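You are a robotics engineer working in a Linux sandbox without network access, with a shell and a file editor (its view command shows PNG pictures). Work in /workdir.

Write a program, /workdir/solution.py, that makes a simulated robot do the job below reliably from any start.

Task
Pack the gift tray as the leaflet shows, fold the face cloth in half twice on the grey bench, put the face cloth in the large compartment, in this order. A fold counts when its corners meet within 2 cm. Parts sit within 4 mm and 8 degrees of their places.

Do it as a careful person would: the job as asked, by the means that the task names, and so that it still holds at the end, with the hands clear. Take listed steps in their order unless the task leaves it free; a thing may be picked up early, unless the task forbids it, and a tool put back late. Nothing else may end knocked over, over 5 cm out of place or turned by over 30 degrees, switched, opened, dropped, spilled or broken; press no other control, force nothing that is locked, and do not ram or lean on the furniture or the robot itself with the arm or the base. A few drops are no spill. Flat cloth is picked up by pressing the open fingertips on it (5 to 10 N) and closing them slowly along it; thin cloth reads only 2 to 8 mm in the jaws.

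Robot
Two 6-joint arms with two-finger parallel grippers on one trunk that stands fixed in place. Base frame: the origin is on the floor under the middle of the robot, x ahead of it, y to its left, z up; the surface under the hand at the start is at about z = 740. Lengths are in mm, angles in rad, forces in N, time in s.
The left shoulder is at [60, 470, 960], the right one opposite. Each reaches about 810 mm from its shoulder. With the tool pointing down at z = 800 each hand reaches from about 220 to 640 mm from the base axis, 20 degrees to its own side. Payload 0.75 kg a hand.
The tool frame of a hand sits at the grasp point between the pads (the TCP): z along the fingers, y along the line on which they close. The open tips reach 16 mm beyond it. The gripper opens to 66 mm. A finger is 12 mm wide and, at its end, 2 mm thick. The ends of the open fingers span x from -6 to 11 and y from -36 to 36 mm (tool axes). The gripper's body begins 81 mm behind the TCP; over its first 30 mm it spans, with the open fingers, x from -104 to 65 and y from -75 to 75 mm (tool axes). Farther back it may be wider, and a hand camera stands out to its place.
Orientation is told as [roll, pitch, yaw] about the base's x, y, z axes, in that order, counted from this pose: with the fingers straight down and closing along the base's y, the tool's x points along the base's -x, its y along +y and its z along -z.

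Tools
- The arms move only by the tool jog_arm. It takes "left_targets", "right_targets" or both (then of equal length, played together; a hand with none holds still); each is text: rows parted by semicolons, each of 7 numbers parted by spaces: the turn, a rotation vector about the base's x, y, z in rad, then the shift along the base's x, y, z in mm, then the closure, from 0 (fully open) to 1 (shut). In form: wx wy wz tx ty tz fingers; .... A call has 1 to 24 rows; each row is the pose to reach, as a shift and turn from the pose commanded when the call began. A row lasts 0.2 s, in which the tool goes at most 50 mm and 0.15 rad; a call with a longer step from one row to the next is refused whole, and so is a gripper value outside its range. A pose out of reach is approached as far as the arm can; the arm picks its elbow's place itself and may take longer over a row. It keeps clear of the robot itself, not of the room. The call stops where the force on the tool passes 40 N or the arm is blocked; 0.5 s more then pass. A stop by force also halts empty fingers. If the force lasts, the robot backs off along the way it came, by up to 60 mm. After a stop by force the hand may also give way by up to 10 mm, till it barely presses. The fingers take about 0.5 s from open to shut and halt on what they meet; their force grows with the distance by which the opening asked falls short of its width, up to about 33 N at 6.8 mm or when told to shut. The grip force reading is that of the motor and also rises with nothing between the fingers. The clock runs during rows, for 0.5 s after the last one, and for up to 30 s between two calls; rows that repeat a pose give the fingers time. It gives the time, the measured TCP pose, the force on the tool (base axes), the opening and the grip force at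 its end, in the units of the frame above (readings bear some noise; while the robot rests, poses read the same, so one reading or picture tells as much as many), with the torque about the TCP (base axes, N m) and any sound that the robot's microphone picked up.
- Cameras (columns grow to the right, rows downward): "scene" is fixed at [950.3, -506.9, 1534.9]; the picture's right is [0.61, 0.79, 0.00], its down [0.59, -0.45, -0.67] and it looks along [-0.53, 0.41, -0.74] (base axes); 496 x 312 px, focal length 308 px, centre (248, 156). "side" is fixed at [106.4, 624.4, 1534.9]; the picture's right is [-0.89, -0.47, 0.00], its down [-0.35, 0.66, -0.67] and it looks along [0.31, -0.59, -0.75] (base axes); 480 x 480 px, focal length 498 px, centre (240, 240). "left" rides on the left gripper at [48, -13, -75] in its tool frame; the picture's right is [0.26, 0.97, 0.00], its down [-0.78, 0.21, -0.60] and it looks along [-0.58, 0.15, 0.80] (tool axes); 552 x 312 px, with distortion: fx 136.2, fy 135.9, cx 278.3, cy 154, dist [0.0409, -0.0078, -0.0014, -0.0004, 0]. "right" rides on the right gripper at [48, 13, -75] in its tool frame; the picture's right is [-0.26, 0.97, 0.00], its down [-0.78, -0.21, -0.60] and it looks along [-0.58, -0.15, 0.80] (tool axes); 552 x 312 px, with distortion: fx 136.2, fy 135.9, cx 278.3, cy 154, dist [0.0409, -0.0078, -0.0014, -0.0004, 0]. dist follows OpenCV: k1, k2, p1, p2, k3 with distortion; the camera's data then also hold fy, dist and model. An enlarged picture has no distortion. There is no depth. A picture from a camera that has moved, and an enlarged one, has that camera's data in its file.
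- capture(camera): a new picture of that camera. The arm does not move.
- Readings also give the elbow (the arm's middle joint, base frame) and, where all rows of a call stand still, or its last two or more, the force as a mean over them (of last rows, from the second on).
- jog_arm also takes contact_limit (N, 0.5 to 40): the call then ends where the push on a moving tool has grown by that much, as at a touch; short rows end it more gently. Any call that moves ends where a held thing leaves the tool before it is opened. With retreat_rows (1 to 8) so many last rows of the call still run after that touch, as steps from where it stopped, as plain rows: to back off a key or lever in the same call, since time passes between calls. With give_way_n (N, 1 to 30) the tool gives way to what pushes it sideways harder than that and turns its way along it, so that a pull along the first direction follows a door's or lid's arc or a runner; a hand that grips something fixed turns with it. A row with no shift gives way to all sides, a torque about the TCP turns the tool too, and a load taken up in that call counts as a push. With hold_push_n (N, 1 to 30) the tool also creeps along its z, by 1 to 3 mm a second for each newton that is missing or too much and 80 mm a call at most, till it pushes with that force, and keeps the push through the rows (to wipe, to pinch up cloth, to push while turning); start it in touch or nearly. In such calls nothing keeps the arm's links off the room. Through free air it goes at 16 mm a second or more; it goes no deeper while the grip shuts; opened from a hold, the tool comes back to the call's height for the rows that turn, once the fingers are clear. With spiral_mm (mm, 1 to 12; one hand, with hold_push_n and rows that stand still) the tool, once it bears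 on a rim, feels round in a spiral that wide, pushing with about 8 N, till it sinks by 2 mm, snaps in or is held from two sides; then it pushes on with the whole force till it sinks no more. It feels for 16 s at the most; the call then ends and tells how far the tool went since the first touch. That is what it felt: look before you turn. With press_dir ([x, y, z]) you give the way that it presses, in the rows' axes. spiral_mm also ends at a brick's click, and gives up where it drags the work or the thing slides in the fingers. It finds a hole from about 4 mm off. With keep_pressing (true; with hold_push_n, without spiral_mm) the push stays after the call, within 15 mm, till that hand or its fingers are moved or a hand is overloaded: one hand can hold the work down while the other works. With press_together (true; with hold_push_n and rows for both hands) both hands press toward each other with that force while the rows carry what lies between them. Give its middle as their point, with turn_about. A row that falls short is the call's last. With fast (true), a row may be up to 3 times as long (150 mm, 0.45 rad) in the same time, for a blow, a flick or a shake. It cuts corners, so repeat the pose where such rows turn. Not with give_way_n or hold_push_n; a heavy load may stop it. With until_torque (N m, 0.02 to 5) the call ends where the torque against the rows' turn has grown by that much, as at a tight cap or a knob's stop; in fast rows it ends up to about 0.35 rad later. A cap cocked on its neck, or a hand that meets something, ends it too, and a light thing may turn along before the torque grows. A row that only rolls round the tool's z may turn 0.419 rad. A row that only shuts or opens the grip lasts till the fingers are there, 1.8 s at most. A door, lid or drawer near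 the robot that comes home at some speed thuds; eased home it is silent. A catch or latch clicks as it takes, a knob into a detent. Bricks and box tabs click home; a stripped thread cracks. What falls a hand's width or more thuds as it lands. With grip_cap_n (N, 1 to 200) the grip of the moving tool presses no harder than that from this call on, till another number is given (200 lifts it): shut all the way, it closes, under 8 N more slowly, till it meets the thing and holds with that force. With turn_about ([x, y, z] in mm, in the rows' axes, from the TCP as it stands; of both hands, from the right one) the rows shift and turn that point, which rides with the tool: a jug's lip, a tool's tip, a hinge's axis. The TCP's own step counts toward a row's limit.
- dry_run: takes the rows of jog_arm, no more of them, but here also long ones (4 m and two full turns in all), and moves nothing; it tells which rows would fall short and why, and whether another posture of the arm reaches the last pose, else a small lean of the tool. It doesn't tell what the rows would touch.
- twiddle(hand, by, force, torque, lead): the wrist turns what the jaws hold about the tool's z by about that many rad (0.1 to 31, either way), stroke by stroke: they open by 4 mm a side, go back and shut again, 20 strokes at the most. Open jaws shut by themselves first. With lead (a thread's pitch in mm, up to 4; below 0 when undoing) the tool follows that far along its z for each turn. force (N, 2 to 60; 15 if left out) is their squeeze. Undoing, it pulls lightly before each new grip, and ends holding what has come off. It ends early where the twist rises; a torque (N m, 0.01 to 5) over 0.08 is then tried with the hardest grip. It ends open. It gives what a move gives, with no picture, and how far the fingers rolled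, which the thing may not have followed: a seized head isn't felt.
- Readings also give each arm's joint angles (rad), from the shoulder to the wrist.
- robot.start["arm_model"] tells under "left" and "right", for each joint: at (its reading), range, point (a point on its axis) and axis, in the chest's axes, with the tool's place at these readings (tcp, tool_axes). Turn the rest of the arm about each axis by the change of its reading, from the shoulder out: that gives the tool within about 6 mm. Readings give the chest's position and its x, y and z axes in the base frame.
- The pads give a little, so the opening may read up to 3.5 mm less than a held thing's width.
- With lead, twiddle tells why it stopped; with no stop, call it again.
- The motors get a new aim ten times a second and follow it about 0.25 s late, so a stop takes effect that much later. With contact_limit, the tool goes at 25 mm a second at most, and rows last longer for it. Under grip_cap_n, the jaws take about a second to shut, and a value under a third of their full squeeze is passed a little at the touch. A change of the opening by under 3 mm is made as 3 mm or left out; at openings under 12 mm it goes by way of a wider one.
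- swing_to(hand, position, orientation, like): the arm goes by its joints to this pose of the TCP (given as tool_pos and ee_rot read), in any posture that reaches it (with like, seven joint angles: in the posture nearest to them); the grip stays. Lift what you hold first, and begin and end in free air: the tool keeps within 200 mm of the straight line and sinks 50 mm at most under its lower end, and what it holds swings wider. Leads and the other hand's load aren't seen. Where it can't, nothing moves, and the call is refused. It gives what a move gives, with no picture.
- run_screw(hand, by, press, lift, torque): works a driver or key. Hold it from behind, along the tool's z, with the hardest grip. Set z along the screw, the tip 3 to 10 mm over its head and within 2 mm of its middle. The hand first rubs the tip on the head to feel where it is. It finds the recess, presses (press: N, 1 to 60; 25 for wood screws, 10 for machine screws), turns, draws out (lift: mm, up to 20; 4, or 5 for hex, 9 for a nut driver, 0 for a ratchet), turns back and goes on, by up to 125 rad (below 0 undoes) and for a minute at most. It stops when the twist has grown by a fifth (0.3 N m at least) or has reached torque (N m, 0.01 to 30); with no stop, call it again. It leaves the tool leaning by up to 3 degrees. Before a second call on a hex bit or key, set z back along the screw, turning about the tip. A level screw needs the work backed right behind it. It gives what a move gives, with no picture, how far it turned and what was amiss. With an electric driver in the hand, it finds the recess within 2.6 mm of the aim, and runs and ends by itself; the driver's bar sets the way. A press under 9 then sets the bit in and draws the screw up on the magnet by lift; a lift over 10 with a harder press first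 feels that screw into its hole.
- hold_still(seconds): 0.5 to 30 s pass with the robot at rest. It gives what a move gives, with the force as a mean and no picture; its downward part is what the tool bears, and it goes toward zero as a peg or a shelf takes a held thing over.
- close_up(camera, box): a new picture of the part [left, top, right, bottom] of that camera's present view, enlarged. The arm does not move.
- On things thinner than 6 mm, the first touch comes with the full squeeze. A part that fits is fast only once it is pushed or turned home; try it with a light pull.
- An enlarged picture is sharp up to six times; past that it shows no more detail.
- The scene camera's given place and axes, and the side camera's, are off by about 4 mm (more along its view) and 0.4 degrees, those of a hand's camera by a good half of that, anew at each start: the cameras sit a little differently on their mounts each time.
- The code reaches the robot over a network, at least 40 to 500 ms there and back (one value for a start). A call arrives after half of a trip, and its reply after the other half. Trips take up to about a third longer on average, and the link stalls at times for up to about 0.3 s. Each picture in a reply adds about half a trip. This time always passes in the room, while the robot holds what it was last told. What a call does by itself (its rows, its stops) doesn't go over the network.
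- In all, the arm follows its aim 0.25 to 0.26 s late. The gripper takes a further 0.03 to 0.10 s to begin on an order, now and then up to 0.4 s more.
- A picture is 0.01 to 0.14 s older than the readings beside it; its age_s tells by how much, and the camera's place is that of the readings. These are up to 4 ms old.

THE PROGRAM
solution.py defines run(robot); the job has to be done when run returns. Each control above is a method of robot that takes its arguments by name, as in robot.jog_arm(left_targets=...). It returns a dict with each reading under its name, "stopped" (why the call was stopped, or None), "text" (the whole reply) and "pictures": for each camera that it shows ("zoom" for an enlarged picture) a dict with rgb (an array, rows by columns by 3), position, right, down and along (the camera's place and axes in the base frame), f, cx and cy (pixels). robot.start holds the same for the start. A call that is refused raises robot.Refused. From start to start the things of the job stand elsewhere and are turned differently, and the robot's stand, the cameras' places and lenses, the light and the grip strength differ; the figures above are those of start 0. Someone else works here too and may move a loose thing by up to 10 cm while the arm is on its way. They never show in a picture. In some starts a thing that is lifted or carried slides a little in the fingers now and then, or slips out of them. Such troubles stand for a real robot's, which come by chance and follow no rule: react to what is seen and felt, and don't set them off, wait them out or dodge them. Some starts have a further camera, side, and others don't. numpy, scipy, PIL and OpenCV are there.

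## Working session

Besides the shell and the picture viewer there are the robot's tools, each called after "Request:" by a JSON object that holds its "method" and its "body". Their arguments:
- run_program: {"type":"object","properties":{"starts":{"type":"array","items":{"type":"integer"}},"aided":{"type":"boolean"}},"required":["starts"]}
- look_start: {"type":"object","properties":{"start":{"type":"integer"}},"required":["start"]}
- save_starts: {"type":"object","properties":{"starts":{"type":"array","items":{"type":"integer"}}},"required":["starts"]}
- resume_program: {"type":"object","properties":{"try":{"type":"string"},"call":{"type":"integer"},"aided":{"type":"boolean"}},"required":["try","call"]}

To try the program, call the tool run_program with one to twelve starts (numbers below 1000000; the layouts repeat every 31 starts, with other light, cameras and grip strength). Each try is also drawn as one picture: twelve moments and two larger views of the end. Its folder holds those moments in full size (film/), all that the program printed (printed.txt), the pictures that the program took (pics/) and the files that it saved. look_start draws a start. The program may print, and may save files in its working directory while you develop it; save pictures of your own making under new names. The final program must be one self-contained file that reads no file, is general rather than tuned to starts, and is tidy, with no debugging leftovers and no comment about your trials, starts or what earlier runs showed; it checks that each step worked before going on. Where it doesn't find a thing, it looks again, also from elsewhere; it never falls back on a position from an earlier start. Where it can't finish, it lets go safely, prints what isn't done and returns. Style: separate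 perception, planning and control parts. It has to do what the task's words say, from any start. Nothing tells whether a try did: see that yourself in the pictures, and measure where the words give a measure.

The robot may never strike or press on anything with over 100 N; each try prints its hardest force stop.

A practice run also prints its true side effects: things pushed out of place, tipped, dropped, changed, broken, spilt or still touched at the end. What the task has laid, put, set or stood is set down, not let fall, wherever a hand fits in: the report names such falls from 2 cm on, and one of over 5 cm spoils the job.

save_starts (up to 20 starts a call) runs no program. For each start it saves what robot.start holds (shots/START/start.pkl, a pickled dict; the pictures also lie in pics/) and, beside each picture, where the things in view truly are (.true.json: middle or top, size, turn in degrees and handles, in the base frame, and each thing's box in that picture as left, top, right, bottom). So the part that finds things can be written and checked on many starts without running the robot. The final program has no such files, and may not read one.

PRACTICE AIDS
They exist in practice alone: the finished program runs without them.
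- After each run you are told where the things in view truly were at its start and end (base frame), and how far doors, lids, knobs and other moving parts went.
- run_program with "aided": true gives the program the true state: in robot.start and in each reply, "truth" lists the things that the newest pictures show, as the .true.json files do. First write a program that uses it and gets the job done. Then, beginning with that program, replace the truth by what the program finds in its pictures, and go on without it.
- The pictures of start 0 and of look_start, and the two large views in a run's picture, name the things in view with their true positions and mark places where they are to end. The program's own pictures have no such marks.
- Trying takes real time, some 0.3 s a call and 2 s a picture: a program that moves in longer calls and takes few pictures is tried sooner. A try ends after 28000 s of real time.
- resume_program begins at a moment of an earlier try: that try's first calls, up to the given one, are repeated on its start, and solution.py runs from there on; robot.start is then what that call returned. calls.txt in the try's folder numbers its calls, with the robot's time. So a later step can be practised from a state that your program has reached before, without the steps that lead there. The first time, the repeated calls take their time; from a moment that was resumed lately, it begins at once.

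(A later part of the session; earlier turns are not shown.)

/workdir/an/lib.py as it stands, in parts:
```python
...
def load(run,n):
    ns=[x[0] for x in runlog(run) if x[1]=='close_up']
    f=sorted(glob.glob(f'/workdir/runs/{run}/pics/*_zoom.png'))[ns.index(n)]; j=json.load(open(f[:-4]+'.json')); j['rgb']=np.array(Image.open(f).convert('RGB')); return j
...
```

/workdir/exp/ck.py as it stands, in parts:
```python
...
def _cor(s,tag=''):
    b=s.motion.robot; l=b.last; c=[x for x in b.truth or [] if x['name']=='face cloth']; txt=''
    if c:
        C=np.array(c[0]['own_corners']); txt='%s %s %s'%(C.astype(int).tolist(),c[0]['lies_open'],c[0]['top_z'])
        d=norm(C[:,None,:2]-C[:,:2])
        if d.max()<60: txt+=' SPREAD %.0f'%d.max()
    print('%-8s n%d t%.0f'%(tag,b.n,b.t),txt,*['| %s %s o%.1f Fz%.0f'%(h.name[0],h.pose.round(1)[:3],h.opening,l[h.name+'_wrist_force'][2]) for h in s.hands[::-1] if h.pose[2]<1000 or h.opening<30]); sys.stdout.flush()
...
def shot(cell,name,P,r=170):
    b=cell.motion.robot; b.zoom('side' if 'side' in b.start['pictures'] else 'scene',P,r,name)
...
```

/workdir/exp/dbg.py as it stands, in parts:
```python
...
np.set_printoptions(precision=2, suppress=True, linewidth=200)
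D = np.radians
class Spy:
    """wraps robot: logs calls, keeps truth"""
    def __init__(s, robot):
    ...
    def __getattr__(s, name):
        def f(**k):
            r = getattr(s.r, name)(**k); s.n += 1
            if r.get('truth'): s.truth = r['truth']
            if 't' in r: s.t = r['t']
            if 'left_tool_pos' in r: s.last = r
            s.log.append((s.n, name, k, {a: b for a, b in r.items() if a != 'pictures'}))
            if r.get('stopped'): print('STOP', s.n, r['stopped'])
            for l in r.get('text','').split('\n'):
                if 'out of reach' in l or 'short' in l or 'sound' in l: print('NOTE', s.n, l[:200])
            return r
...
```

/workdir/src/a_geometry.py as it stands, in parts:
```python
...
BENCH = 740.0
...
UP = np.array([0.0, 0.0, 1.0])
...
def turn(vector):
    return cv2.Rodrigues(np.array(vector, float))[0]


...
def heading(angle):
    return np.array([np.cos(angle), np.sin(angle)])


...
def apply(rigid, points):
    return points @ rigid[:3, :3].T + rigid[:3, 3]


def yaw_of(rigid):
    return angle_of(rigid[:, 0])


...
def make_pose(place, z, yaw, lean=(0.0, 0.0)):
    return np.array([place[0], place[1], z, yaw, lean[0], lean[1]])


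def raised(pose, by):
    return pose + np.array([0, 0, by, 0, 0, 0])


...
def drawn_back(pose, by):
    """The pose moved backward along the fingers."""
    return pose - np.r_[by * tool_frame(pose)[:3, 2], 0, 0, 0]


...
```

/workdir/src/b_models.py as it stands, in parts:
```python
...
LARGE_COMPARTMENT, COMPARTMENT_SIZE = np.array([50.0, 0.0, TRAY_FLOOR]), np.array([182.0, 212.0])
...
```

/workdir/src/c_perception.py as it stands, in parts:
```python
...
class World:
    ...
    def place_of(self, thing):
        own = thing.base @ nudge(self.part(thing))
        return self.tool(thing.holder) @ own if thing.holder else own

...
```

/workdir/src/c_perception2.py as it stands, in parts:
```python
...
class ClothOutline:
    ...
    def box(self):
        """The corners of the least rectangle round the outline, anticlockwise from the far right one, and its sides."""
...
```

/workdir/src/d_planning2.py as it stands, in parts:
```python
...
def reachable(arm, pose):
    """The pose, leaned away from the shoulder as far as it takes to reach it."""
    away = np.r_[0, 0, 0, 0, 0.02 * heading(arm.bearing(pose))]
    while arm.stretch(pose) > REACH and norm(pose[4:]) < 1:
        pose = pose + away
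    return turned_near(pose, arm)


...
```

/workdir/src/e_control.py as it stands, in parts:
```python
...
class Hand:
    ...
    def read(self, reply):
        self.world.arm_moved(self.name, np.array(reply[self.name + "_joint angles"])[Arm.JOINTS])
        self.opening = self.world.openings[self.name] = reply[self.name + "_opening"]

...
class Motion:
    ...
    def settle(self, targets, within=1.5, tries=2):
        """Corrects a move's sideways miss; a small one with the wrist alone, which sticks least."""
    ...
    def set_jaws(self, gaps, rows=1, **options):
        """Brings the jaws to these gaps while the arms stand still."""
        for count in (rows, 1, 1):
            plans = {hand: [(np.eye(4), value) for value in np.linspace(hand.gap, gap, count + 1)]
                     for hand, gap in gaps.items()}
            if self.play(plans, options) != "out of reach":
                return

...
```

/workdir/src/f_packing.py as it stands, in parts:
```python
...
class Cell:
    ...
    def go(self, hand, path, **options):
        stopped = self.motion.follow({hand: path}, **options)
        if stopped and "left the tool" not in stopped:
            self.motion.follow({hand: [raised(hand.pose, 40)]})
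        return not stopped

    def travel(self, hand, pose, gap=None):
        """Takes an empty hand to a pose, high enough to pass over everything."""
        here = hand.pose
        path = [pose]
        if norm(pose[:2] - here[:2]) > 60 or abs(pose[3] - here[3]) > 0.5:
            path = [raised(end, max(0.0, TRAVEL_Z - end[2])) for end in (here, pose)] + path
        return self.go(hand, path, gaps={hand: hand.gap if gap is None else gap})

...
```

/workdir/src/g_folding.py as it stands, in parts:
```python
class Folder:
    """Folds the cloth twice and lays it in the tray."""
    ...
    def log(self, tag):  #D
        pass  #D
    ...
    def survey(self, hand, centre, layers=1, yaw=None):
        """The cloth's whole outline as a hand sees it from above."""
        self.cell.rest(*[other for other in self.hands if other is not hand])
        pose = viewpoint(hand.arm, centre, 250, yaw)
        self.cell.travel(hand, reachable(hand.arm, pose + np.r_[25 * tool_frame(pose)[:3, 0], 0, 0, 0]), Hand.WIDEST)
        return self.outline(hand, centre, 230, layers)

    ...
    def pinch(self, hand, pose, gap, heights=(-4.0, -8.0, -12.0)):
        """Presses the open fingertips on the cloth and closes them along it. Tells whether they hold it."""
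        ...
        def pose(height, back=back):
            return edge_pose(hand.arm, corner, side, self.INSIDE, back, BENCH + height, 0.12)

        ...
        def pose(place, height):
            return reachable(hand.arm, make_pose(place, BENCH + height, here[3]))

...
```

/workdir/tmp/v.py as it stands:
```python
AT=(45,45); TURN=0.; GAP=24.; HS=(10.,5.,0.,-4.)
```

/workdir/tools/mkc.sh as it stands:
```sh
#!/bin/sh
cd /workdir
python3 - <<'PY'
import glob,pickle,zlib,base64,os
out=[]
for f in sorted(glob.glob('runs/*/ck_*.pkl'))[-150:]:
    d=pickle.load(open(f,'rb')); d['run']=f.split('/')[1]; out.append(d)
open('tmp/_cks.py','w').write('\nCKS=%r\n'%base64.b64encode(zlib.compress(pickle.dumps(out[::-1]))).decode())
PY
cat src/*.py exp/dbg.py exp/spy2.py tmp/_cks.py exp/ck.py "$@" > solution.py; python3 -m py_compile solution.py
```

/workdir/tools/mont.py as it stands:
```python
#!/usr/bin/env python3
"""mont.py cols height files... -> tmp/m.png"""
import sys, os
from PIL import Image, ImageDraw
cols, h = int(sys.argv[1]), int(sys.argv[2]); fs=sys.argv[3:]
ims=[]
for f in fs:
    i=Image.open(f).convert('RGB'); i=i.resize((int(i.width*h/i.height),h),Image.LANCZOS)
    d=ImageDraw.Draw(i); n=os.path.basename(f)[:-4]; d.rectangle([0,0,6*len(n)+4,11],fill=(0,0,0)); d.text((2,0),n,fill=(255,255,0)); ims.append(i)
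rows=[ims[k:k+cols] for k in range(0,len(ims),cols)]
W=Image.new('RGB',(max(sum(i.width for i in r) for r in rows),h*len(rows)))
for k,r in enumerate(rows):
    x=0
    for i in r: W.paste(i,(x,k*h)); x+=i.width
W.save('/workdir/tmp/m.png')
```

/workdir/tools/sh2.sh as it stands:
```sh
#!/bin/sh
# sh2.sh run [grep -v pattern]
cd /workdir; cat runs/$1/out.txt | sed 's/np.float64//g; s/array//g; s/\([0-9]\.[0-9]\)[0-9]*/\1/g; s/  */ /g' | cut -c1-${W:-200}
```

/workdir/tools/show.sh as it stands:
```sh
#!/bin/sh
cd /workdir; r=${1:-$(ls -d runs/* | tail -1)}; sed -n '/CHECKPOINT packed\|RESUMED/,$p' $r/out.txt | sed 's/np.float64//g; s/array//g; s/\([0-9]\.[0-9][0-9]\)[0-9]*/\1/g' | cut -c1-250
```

```bash
cd /workdir && ls runs/029_start6/*.png runs/029_start6/o*.jpg | xargs -n1 basename | tr '\n' ' '; tools/mont.py 4 380 $(ls runs/029_start6/z*.png | head -8) $(ls runs/029_start23/z*.png | head -4); cp tmp/m.png tmp/m1.png; tools/mont.py 2 300 $(ls runs/029_start23/o*.jpg | sed -n '3,4p;9,14p')
```

```text
film.png o453_left.jpg o456_right.jpg o471_left.jpg o474_right.jpg o491_left.jpg o494_right.jpg o497_right.jpg o499_right.jpg o509_left.jpg o511_left.jpg o522_right.jpg o523_left.jpg o525_right.jpg o526_left.jpg o534_left.jpg o537_left.jpg o539_left.jpg o546_left.jpg o548_left.jpg o559_right.jpg o563_right.jpg o577_right.jpg z457_pair.png z475_pair.png z495_pair.png z535_STATE1.png z560_STATE2.png z578_STATE2.png z579_end.png 
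```

View /workdir/tmp/m1.png

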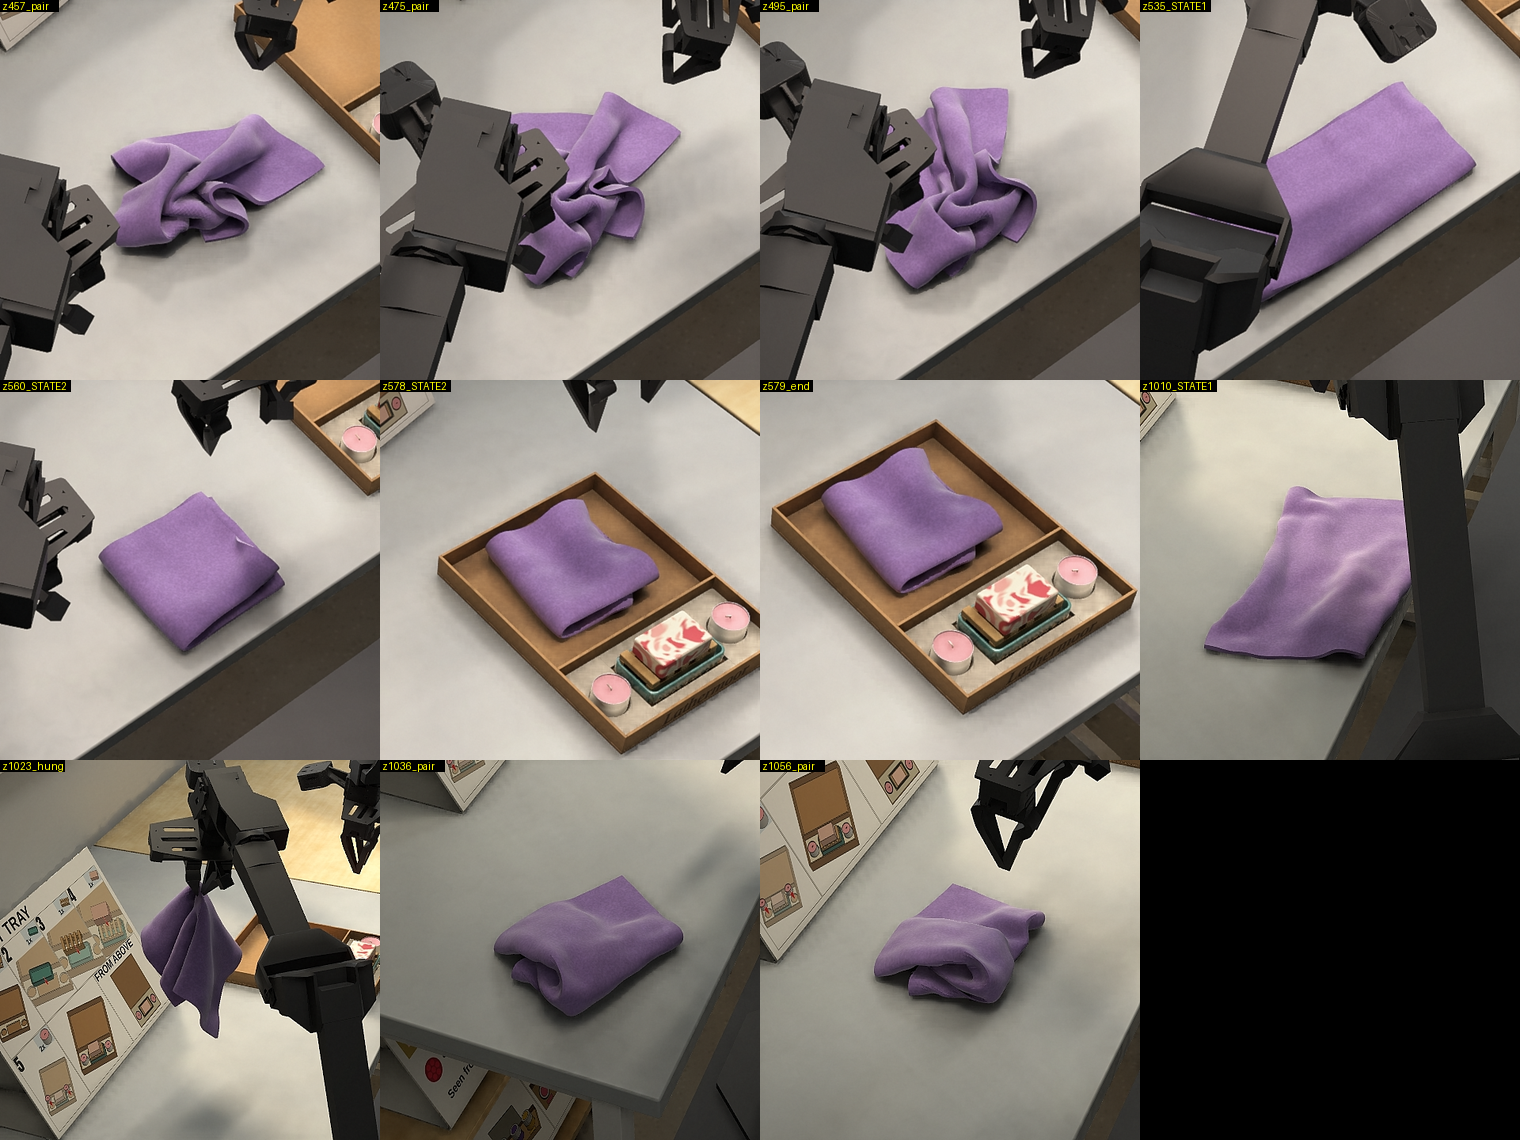

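View /workdir/tmp/m.png

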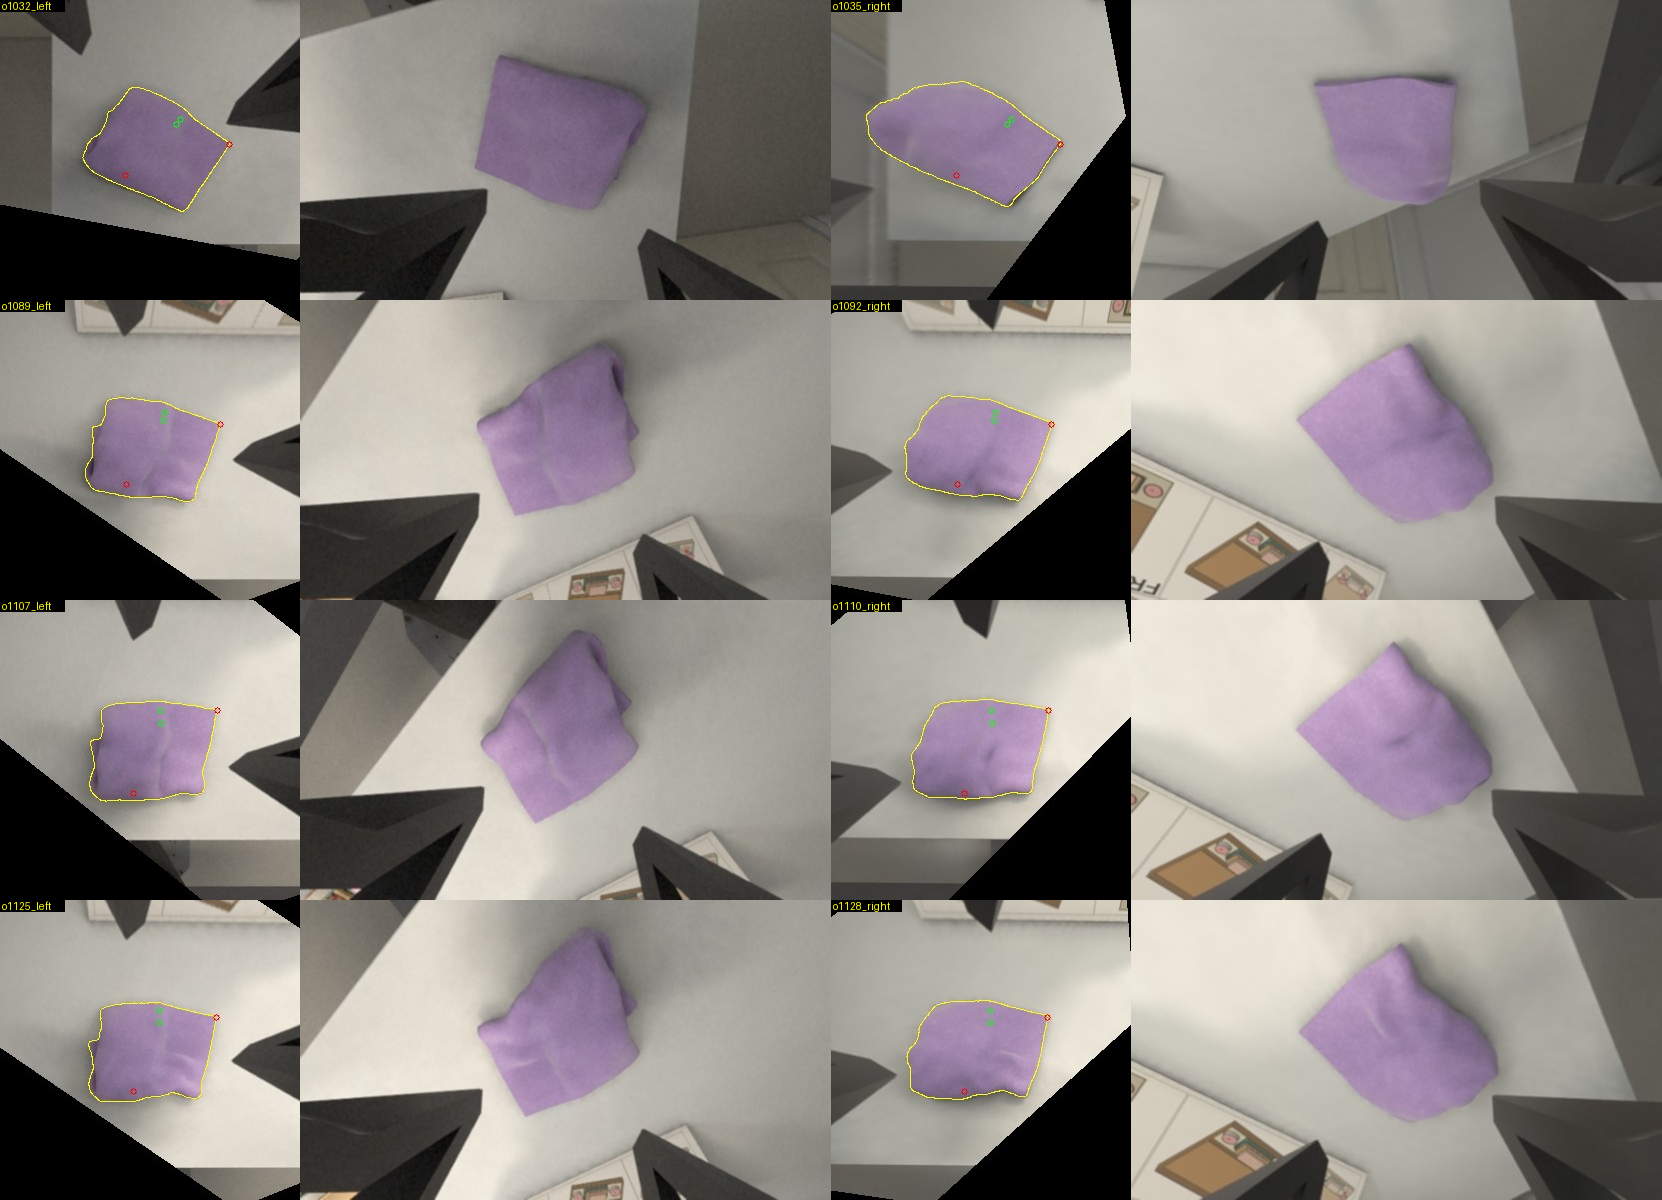

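```bash
cd /workdir && for r in 021 022 023; do echo == $r; W=150 tools/sh2.sh ${r}_start14 | sed -n '/TWICE/,$p' | sed 's/| l[^|]*//' ; done; ls runs/02[123]*/z*.png; python3 - <<'EOF'
import pickle
L=pickle.load(open('/workdir/runs/029_start6/log.pkl','rb'))
for n,name,k,r in L:
    if n in (566,567,572): print(n,name,{a:(b[:200] if isinstance(b,str) else b) for a,b in k.items()}, r['text'][:900])
EOF
```

```text
== 021
TWICE n43 t545 [[430, -95, 763], [433, -105, 743], [435, -111, 749], [433, -117, 754]] 0.2 791.0 SPREAD 22 | r [363.4 -32.6 980.6] o64.9 Fz-5
 corner right [ 433.2 -111.1] 80.0 0.0
 corner right [ 434.1 -110.8] 79.9 0.0
down n50 t553 [[428, -96, 762], [433, -105, 743], [435, -111, 749], [433, -117, 754]] 0.2 783.0 SPREAD 22 | r [373.7 -92. 748.7] o46.6 Fz16
pinched n52 t556 [[429, -107, 763], [433, -119, 743], [434, -125, 750], [430, -130, 761]] 0.2 784.0 SPREAD 23 | r [379.5 -88.8 750.8] o9.9 Fz13
 miss [ -5.2 -3.3 -10.8 -0. -0.0 -0.0]
stow n53 t560 [[569, -67, 768], [574, -84, 744], [583, -81, 756], [587, -79, 771]] 0.2 790.0 SPREAD 22 | r [524.6 -93.5 772. ] o8.2 Fz1
NOTE 54 right hand out of reach, approached as far as the arm can: row 14 (row 14: joint 6 at its end (1 is at the shoulder); short by 15.0 mm and 0.0
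stow n55 t564 [[584, -243, 818], [581, -267, 800], [589, -270, 813], [594, -259, 830]] 0.1 849.0 SPREAD 27 | r [ 531.2 -241. 835.6] o8.2 Fz-5
STOW FAILED
real 276 sim 564
== 022
== 023
TWICE n30 t545 [[431, -93, 763], [432, -100, 743], [433, -106, 748], [435, -106, 753]] 0.2 777.0 SPREAD 14 | r [38
 corner right [297.6 -89.4] -3.8 0.2
 corner right [297.6 -89.5] -3.3 0.1
down n38 t554 [[432, -89, 763], [434, -97, 743], [435, -102, 748], [436, -103, 754]] 0.2 776.0 SPREAD 15 | r [380
pinched n40 t557 [[429, -94, 771], [427, -104, 743], [435, -108, 757], [434, -109, 765]] 0.2 776.0 SPREAD 16 | r [3
 miss [ -5.7 -10.1 -9.2 -0.0 -0.0 -0.0]
stow n41 t561 [[437, -21, 938], [407, -67, 901], [444, -35, 932], [446, -34, 942]] 0.1 943.0 SPREAD 55 | r [384.4 
stow n43 t564 [[579, -251, 950], [550, -298, 914], [586, -264, 944], [588, -264, 954]] 0.1 955.0 SPREAD 55 | r [ 52
stow n45 t569 [[577, -358, 783], [557, -391, 751], [584, -369, 776], [585, -371, 785]] 0.2 786.0 SPREAD 39 | r [ 5
open n47 t572 [[576, -350, 785], [567, -395, 747], [583, -362, 779], [584, -365, 789]] 0.2 789.0 SPREAD 46 | r [ 
free n48 t573 [[579, -358, 776], [571, -396, 747], [581, -380, 772], [586, -375, 775]] 0.2 788.0 SPREAD 39 | r [ 5
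BOX [146.2 151.0] 0.9
END n51 t575 [[579, -358, 776], [571, -396, 747], [581, -380, 772], [586, -375, 775]] 0.2 788.0 SPREAD 39 | r [ 5
real 246 sim 578
runs/021_start14/z018_once.png
runs/021_start14/z043_twice.png
runs/022_start14/z005_once.png
runs/023_start14/z005_once.png
runs/023_start14/z016_arc.png
runs/023_start14/z019_arc.png
runs/023_start14/z022_arc.png
runs/023_start14/z030_twice.png
runs/023_start14/z042_stow.png
runs/023_start14/z044_stow.png
runs/023_start14/z046_stow.png
runs/023_start14/z051_end.png
566 jog_arm {'right_targets': '0.0000 0.0000 0.0000 0.0000 0.0000 0.0000 0.1250;0.0000 0.0000 0.0000 0.0000 0.0000 0.0000 0.2500;0.0000 0.0000 0.0000 0.0000 0.0000 0.0000 0.3750;0.0000 0.0000 0.0000 0.0000 0.0000 0.0000 0.5000;0.00'} t: 753.6
left_tool_pos: [301.1, 257.9, 1049.1]
left_ee_rot: [0.052, -0.103, 0.042]
left_wrist_force: [2.3, -3.1, 0.5]
left_mean force: [2.72, -2.93, -0.16]
left_wrist_torque: [-0.03, -0.01, -0.01]
left_opening: 30.1
left_grasp_force: 0.0
left_joint angles: [0.791, -0.147, 0.0, 1.778, -0.112, 1.482, 0.843]
left_elbow: [70.9, 459.1, 1264.9]
right_tool_pos: [405.6, -28.1, 764.6]
right_ee_rot: [-0.007, -0.063, 0.08]
right_wrist_force: [-6.6, -9.1, 12.8]
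right_mean force: [-3.84, -6.15, 13.72]
right_wrist_torque: [0.29, -0.04, 0.08]
right_opening: 16.9
right_grasp_force: 30.4
right_joint angles: [0.925, 0.955, 0.0, 1.03, -0.056, 1.122, 0.867]
right_elbow: [227.9, -246.9, 1085.0]
right joints allow a turn about the tool's z of: [2.094, -3.84]
chest position: [-0.1, -0.0, 959.9]
chest axes: [[1.0, 0.0, 0.0002], [0.0, 1.0, 0.0], [-0.0002, 0.0, 1.0]]
stops so far: 7, the hardest at 53 N
567 jog_arm {'right_targets': '0.0000 0.0000 0.0000 0.0000 0.0000 0.0000 1.0000'} t: 754.5
left_tool_pos: [301.1, 257.6, 1049.0]
left_ee_rot: [0.052, -0.103, 0.042]
left_wrist_force: [2.0, -2.8, 0.7]
left_mean force: [2.47, -2.78, -0.28]
left_wrist_torque: [-0.03, -0.02, -0.03]
left_opening: 30.1
left_grasp_force: 0.2
left_joint angles: [0.791, -0.147, 0.0, 1.778, -0.112, 1.482, 0.843]
left_elbow: [70.0, 459.0, 1265.0]
right_tool_pos: [405.6, -28.1, 764.7]
right_ee_rot: [-0.007, -0.063, 0.082]
right_wrist_force: [-5.5, -9.1, 14.4]
right_mean force: [-6.28, -8.87, 13.28]
right_wrist_torque: [0.26, -0.06, 0.07]
right_opening: 16.9
right_grasp_force: 30.3
right_joint angles: [0.925, 0.955, 0.0, 1.03, -0.058, 1.122, 0.867]
right_elbow: [227.9, -246.9, 1085.0]
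right joints allow a turn about the tool's z of: [2.094, -3.84]
chest position: [-0.1, -0.0, 959.9]
chest axes: [[1.0, 0.0, 0.0002], [0.0, 1.0, 0.0], [-0.0002, 0.0, 1.0]]
stops so far: 7, the hardest at 53 N
572 jog_arm {'right_targets': '0.0000 0.0000 0.0000 0.0000 0.0000 0.0000 0.8750;0.0000 0.0000 0.0000 0.0000 0.0000 0.0000 0.7500;0.0000 0.0000 0.0000 0.0000 0.0000 0.0000 0.6250;0.0000 0.0000 0.0000 0.0000 0.0000 0.0000 0.5000;0.00'} t: 773.6
left_tool_pos: [301.1, 258.4, 1050.5]
left_ee_rot: [0.049, -0.106, 0.044]
left_wrist_force: [1.5, -1.0, -0.6]
left_mean force: [1.57, -1.65, -0.19]
left_wrist_torque: [-0.04, 0.0, 0.0]
left_opening: 30.1
left_grasp_force: 0.1
left_joint angles: [0.791, -0.152, 0.0, 1.778, -0.112, 1.482, 0.843]
left_elbow: [69.0, 460.0, 1266.0]
right_tool_pos: [563.6, -371.0, 769.6]
right_ee_rot: [-0.044, -0.035, 0.068]
right_wrist_force: [0.2, -2.0, 10.7]
right_mean force: [0.45, -1.62, 12.61]
right_wrist_torque: [0.38, 0.1, -0.02]
right_opening: 65.8
right_grasp_force: 0.2
right_joint angles: [0.213, 0.785, 0.0, 1.351, -0.059, 0.977, 0.178]
right_elbow: [309.1, -415.8, 1130.0]
right joints allow a turn about the tool's z of: [2.793, -3.142]
chest position: [-0.1, 0.1, 959.9]
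chest axes: [[1.0, 0.0, 0.0002], [0.0, 1.0, -0.0001], [-0.0002, 0.0001, 1.0]]
stops so far: 7, the hardest at 53 N
```

```bash
cd /workdir && python3 - <<'EOF'
s=open('exp/dbg.py').read()
s=s.replace("            r = getattr(s.r, name)(**k); s.n += 1\n","            if s.n > LIMIT[0] or time.time() - s.t0 > LIMIT[1]: raise RuntimeError('debug limit')\n            r = getattr(s.r, name)(**k); s.n += 1\n")
s=s.replace("D = np.radians\n","D = np.radians\nLIMIT = [750, 1700]\n")
open('exp/dbg.py','w').write(s)
s=open('exp/ck.py').read()
s=s.replace("if d.max()<60: txt+=' SPREAD %.0f'%d.max()","if d.max()<90: o=np.argsort(C[:,2]); txt='%s rel %s %s %s SPREAD %.0f'%(C[o[0]].astype(int).tolist(),(C[o[1:]]-C[o[0]]).astype(int).tolist(),c[0]['lies_open'],c[0]['top_z'],d.max())")
open('exp/ck.py','w').write(s)
EOF
cat > exp/f2.py <<'EOF'
@staged
def run(cell,stage):
    f=Folder(cell); L,R=cell.left,cell.right; m=cell.motion
    C=np.array([x for x in m.robot.truth if x['name']=='face cloth'][0]['own_corners'])[:,:2].mean(0)
    o=f.survey(R,C+[-68,68],4,0.); c,s=o.box(); print('BOX',s); f.log('TWICE')
    k=c[0]; P=k.at(*AT); mid=k.at(s[1]/2,s[0]/2); yaw=k.yaw-np.pi/2; TURN=PHI-np.pi/2
    p=reachable(R.arm,make_pose(P,BENCH+50,yaw+TURN)); cell.travel(R,p,66); m.settle({R:p},2)
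    f.pinch(R,p,GAP,(0.,-4.,-8.)); shot(cell,'pinch',(*mid,760),120)
    tray=cell.world.place_of(cell.tray); off=turn(UP*(yaw_of(tray)-yaw))[:2,:2]@(P-mid); G=apply(tray,LARGE_COMPARTMENT)[:2]+off
    st=R.pose[:2]; ty=yaw_of(tray)
    def at(P,y,*S): return [reachable(R.arm,make_pose(P+a*heading(y+PHI),BENCH+z,y+TURN,-l*heading(y+PHI))) for a,z,l in S]
    cell.go(R,at(st,yaw,*LIFT),step=14); f.log('up')
    cell.go(R,at(G,ty,(PATH[0][0],LIFT[-1][1],LIFT[-1][2])),step=26); f.log('over'); shot(cell,'over',(*G,800),140); 
    cell.go(R,at(G,ty,*PATH),step=12); f.log('low'); shot(cell,'low',(*G,760),140)
    m.set_jaws({R:OPEN},rows=6); f.log('open')
    cell.go(R,[drawn_back(R.pose,25),raised(drawn_back(R.pose,40),50)],step=14); shot(cell,'end',(*G,760),140); f.log('END')
EOF
echo "AT=(44,40); PHI=.75*np.pi; GAP=60.; OPEN=50.; LIFT=[(8,50,.35),(35,110,.6),(50,180,.6)]; PATH=[(105,135,.6),(85,100,.6),(45,66,.7),(8,48,.7),(0,42,.7)]" > tmp/v.py; tools/mkc.sh exp/f2.py tmp/v.py
```

```text
(no output)
```

Request:
{"method": "resume_program", "body": {"try": "023_start14", "call": 417, "aided": true}}

```text
start 14: the program ran to its end; ended at 572 s after 19 calls; force stops 0; side effects: none; picture: runs/030_start14/film.png
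truly, at the start (base frame, mm): soap dish middle [422.0, 76.0, 749.0], turned -70.0 degrees; slatted rack middle [348.0, 407.0, 751.0], turned -141.0 degrees; guest soap middle [583.0, 315.0, 751.0], turned 39.0 degrees; tea light middle [414.0, 229.0, 752.0], turned -108.0 degrees; tea light middle [451.0, 541.0, 752.0], turned 50.0 degrees; face cloth middle [582.0, 5.0, 763.0], its own corners [[588.0, 81.0, 746.0], [537.0, -3.0, 743.0], [613.0, -132.0, 743.0], [651.0, 85.0, 744.0]], 31% lying open; grey bench top [682.0, -2.0, 740.0], turned -90.0 degrees; large compartment top [527.0, -302.0, 744.0], turned -90.0 degrees; gift tray middle [477.0, -302.0, 754.0], turned -90.0 degrees
truly, at the end (base frame, mm): soap dish middle [372.0, -302.0, 753.0], turned -90.0 degrees; slatted rack middle [374.0, -301.0, 759.0], turned 90.0 degrees; guest soap middle [373.0, -302.0, 782.0], turned -90.0 degrees; tea light middle [373.0, -382.0, 756.0], turned -140.0 degrees; tea light middle [374.0, -221.0, 756.0], turned -9.0 degrees; face cloth middle [516.0, -259.0, 757.0], its own corners [[606.0, -357.0, 754.0], [507.0, -118.0, 743.0], [568.0, -133.0, 743.0], [607.0, -381.0, 747.0]], 47% lying open; grey bench top [682.0, -2.0, 740.0], turned -90.0 degrees; large compartment top [517.0, -301.0, 744.0], turned -90.0 degrees; gift tray middle [467.0, -301.0, 754.0], turned -90.0 degrees; gift leaflet middle [912.0, -89.0, 873.0], turned -78.0 degrees
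```

```bash
cd /workdir; tools/show.sh | sed 's/| l[^|]*//'; r=$(ls -d runs/* | tail -1); tools/mont.py 4 380 $r/z*.png
```

```text
RESUMED 023_start14 twice 535.0 535.0
BOX [146.84 147.55]
TWICE    n4 t545 [432, -100, 743] rel [[1, -6, 5], [3, -6, 10], [-1, 7, 20]] 0.27 777.0 SPREAD 14 | r [343.7 -37.5 981.6] o66.0 Fz-2
down     n8 t551 [436, -97, 741] rel [[2, -5, 4], [-2, 8, 8], [3, -5, 9]] 0.26 776.0 SPREAD 14 | r [408.3 -54.9 752. ] o59.8 Fz11
pinched  n10 t555 [423, -76, 742] rel [[0, -5, 4], [-3, 8, 9], [5, -5, 10]] 0.22 779.0 SPREAD 15 | r [410.4 -52.7 752.8] o11.1 Fz10
up       n12 t560 [[386, -21, 912], [475, -37, 743], [459, -90, 743], [397, -38, 886]] 0.18 931.0 | r [377.1 -11.5 914.2] o9.7 Fz-4
over     n13 t562 [[487, -262, 921], [500, -110, 743], [553, -149, 743], [495, -279, 893]] 0.25 941.0 | r [ 482.  -250.8  925.7] o9.7 Fz-1
low      n15 t567 [[557, -337, 782], [505, -119, 743], [565, -132, 744], [565, -354, 752]] 0.4 803.0 | r [ 554.2 -325.2  785.5] o9.5 Fz3
open     n17 t569 [[606, -357, 754], [507, -118, 743], [568, -133, 743], [607, -381, 747]] 0.47 783.0 | r [ 556.5 -324.8  785. ] o50.2 Fz2
END      n19 t572 [[606, -357, 754], [507, -118, 743], [568, -133, 743], [607, -381, 747]] 0.47 782.0 | r [ 534.3 -307.1  862.8] o50.2 Fz-5
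real 90 sim 572
```

View /workdir/tmp/m.png

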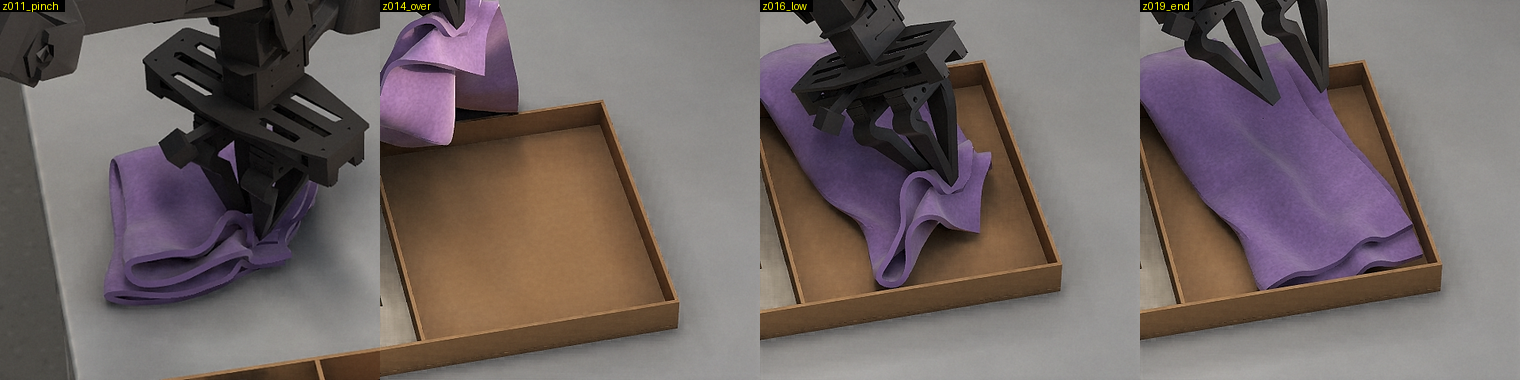

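```bash
cd /workdir && echo "AT=(52,50); PHI=np.pi; GAP=66.; OPEN=50.; LIFT=[(8,50,.35),(25,100,.7),(30,135,.7)]; PATH=[(62,100,.7),(48,72,.7),(20,55,.75),(-4,46,.75),(-4,42,.75)]" > tmp/v.py; tools/mkc.sh exp/f2.py tmp/v.py
```

```text
(no output)
```

Request:
{"method": "resume_program", "body": {"try": "023_start14", "call": 417, "aided": true}}

```text
start 14: the program ran to its end; ended at 573 s after 19 calls; force stops 0; side effects: none; picture: runs/031_start14/film.png
truly, at the start (base frame, mm): soap dish middle [422.0, 76.0, 749.0], turned -70.0 degrees; slatted rack middle [348.0, 407.0, 751.0], turned -141.0 degrees; guest soap middle [583.0, 315.0, 751.0], turned 39.0 degrees; tea light middle [414.0, 229.0, 752.0], turned -108.0 degrees; tea light middle [451.0, 541.0, 752.0], turned 50.0 degrees; face cloth middle [582.0, 5.0, 763.0], its own corners [[588.0, 81.0, 746.0], [537.0, -3.0, 743.0], [613.0, -132.0, 743.0], [651.0, 85.0, 744.0]], 31% lying open; grey bench top [682.0, -2.0, 740.0], turned -90.0 degrees; large compartment top [527.0, -302.0, 744.0], turned -90.0 degrees; gift tray middle [477.0, -302.0, 754.0], turned -90.0 degrees
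truly, at the end (base frame, mm): soap dish middle [372.0, -302.0, 753.0], turned -90.0 degrees; slatted rack middle [374.0, -301.0, 759.0], turned 90.0 degrees; guest soap middle [373.0, -302.0, 782.0], turned -90.0 degrees; tea light middle [373.0, -382.0, 756.0], turned -140.0 degrees; tea light middle [374.0, -221.0, 756.0], turned -9.0 degrees; face cloth middle [537.0, -306.0, 757.0], its own corners [[605.0, -348.0, 771.0], [607.0, -364.0, 747.0], [606.0, -369.0, 756.0], [607.0, -365.0, 770.0]], 25% lying open; grey bench top [682.0, -2.0, 740.0], turned -90.0 degrees; large compartment top [517.0, -301.0, 744.0], turned -90.0 degrees; gift tray middle [467.0, -301.0, 754.0], turned -90.0 degrees
```

```bash
cd /workdir; tools/show.sh | sed 's/| l[^|]*//'; r=$(ls -d runs/* | tail -1); tools/mont.py 4 380 $r/z*.png
```

```text
RESUMED 023_start14 twice 535.0 535.0
BOX [146.75 147.38]
TWICE    n4 t545 [432, -100, 743] rel [[1, -6, 5], [3, -6, 10], [-1, 7, 20]] 0.27 777.0 SPREAD 14 | r [343.7 -36.8 981.7] o66.0 Fz-1
down     n8 t552 [435, -98, 743] rel [[1, -5, 5], [3, -5, 11], [1, 10, 18]] 0.27 773.0 SPREAD 15 | r [398.8 -48.2 751.8] o65.8 Fz13
pinched  n10 t556 [423, -92, 743] rel [[1, -5, 6], [4, -4, 11], [0, 13, 14]] 0.22 781.0 SPREAD 18 | r [400.7 -45.3 751.8] o18.9 Fz14
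up       n12 t561 [386, -95, 844] rel [[0, -4, 21], [0, -1, 28], [-5, 19, 38]] 0.12 898.0 SPREAD 24 | r [369.7 -40.4 870.6] o15.0 Fz-5
over     n13 t564 [502, -372, 853] rel [[-1, -5, 21], [-1, -2, 28], [-7, 17, 39]] 0.12 908.0 SPREAD 23 | r [ 486.  -318.2  883.2] o15.0 Fz-3
low      n15 t568 [567, -374, 753] rel [[-1, -4, 21], [-1, -1, 28], [-8, 18, 39]] 0.19 807.0 SPREAD 23 | r [ 551.5 -318.4  782.8] o13.3 Fz4
open     n17 t570 [607, -363, 747] rel [[-2, -4, 9], [0, -2, 23], [0, 17, 24]] 0.24 784.0 SPREAD 21 | r [ 553.9 -318.   784.7] o50.0 Fz3
END      n19 t572 [607, -364, 747] rel [[-1, -5, 9], [0, -1, 23], [-2, 16, 24]] 0.25 783.0 SPREAD 21 | r [ 521.3 -319.   860.8] o50.0 Fz-4
real 100 sim 572
```

View /workdir/tmp/m.png

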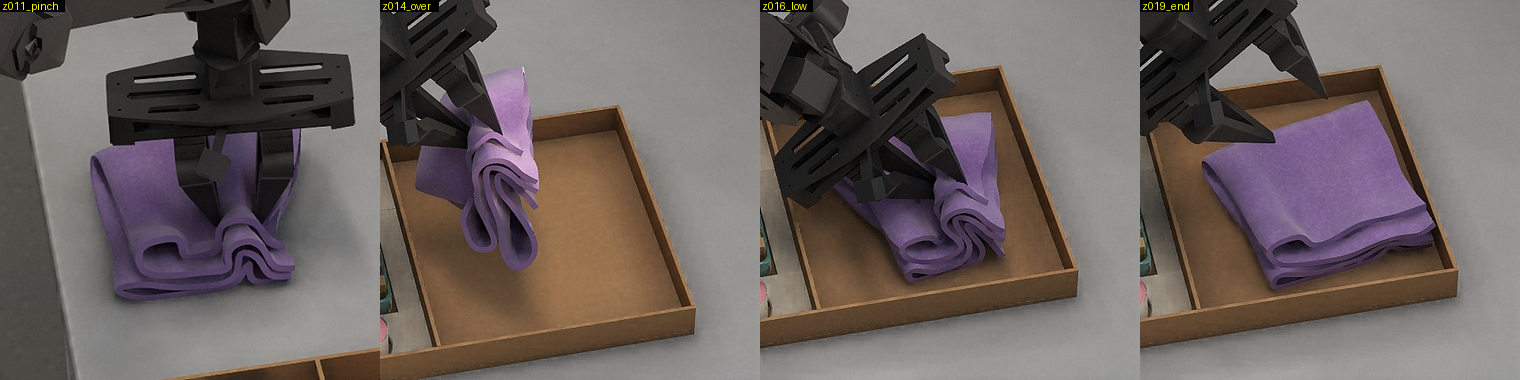

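```bash
cd /workdir && echo "AT=(56,55); PHI=np.pi/2; GAP=66.; OPEN=50.; LIFT=[(8,50,.35),(25,100,.75),(30,135,.75)]; PATH=[(78,100,.75),(66,72,.75),(40,57,.8),(16,48,.8),(16,44,.8)]" > tmp/v.py; tools/mkc.sh exp/f2.py tmp/v.py
```

```text
(no output)
```

Request:
{"method": "resume_program", "body": {"try": "023_start14", "call": 417, "aided": true}}

```text
start 14: the program ran to its end; ended at 574 s after 19 calls; force stops 0; side effects: none; picture: runs/032_start14/film.png
truly, at the start (base frame, mm): soap dish middle [422.0, 76.0, 749.0], turned -70.0 degrees; slatted rack middle [348.0, 407.0, 751.0], turned -141.0 degrees; guest soap middle [583.0, 315.0, 751.0], turned 39.0 degrees; tea light middle [414.0, 229.0, 752.0], turned -108.0 degrees; tea light middle [451.0, 541.0, 752.0], turned 50.0 degrees; face cloth middle [582.0, 5.0, 763.0], its own corners [[588.0, 81.0, 746.0], [537.0, -3.0, 743.0], [613.0, -132.0, 743.0], [651.0, 85.0, 744.0]], 31% lying open; grey bench top [682.0, -2.0, 740.0], turned -90.0 degrees; large compartment top [527.0, -302.0, 744.0], turned -90.0 degrees; gift tray middle [477.0, -302.0, 754.0], turned -90.0 degrees
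truly, at the end (base frame, mm): soap dish middle [372.0, -302.0, 753.0], turned -90.0 degrees; slatted rack middle [374.0, -301.0, 759.0], turned 90.0 degrees; guest soap middle [373.0, -302.0, 782.0], turned -90.0 degrees; tea light middle [373.0, -382.0, 756.0], turned -140.0 degrees; tea light middle [374.0, -221.0, 756.0], turned -9.0 degrees; face cloth middle [517.0, -303.0, 761.0], its own corners [[564.0, -370.0, 776.0], [572.0, -344.0, 747.0], [555.0, -388.0, 748.0], [559.0, -390.0, 756.0]], 24% lying open; grey bench top [682.0, -2.0, 740.0], turned -90.0 degrees; large compartment top [517.0, -301.0, 744.0], turned -90.0 degrees; gift tray middle [467.0, -301.0, 754.0], turned -90.0 degrees; gift leaflet middle [912.0, -89.0, 873.0], turned -78.0 degrees
```

```bash
cd /workdir; tools/show.sh | sed 's/| l[^|]*//'; r=$(ls -d runs/* | tail -1); tools/mont.py 4 380 $r/z*.png
```

```text
RESUMED 023_start14 twice 535.0 535.0
BOX [146.55 146.84]
TWICE    n4 t545 [432, -100, 743] rel [[1, -6, 5], [3, -6, 10], [-1, 7, 20]] 0.27 777.0 SPREAD 14 | r [344.7 -37.1 981. ] o66.0 Fz-3
down     n8 t551 [434, -97, 743] rel [[1, -5, 6], [1, -6, 13], [-4, 7, 20]] 0.26 777.0 SPREAD 14 | r [396.  -44.3 751.5] o65.6 Fz13
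pinched  n10 t554 [440, -75, 743] rel [[1, -3, 5], [1, -4, 11], [-16, 2, 19]] 0.21 784.0 SPREAD 18 | r [397.8 -42.4 752.1] o16.8 Fz13
up       n12 t558 [446, -44, 850] rel [[1, -2, 12], [-2, -4, 21], [-22, 4, 34]] 0.14 900.0 SPREAD 24 | r [398.1 -14.2 863.6] o15.5 Fz-2
over     n13 t561 [584, -271, 867] rel [[2, 1, 13], [0, 1, 20], [-16, 13, 36]] 0.12 914.0 SPREAD 22 | r [ 539.8 -235.8  884.8] o15.0 Fz-1
low      n15 t565 [578, -332, 757] rel [[4, -1, 18], [4, 0, 26], [-10, 14, 43]] 0.17 807.0 SPREAD 21 | r [ 539.8 -295.4  784.6] o14.6 Fz4
open     n17 t572 [572, -344, 747] rel [[-17, -44, 1], [-13, -46, 9], [-8, -26, 30]] 0.24 785.0 SPREAD 48 | r [ 541.9 -295.6  784.3] o49.8 Fz3
END      n19 t574 [572, -344, 747] rel [[-17, -44, 1], [-13, -46, 9], [-8, -26, 29]] 0.24 785.0 SPREAD 48 | r [ 535.3 -267.6  850. ] o50.0 Fz-2
real 119 sim 574
```

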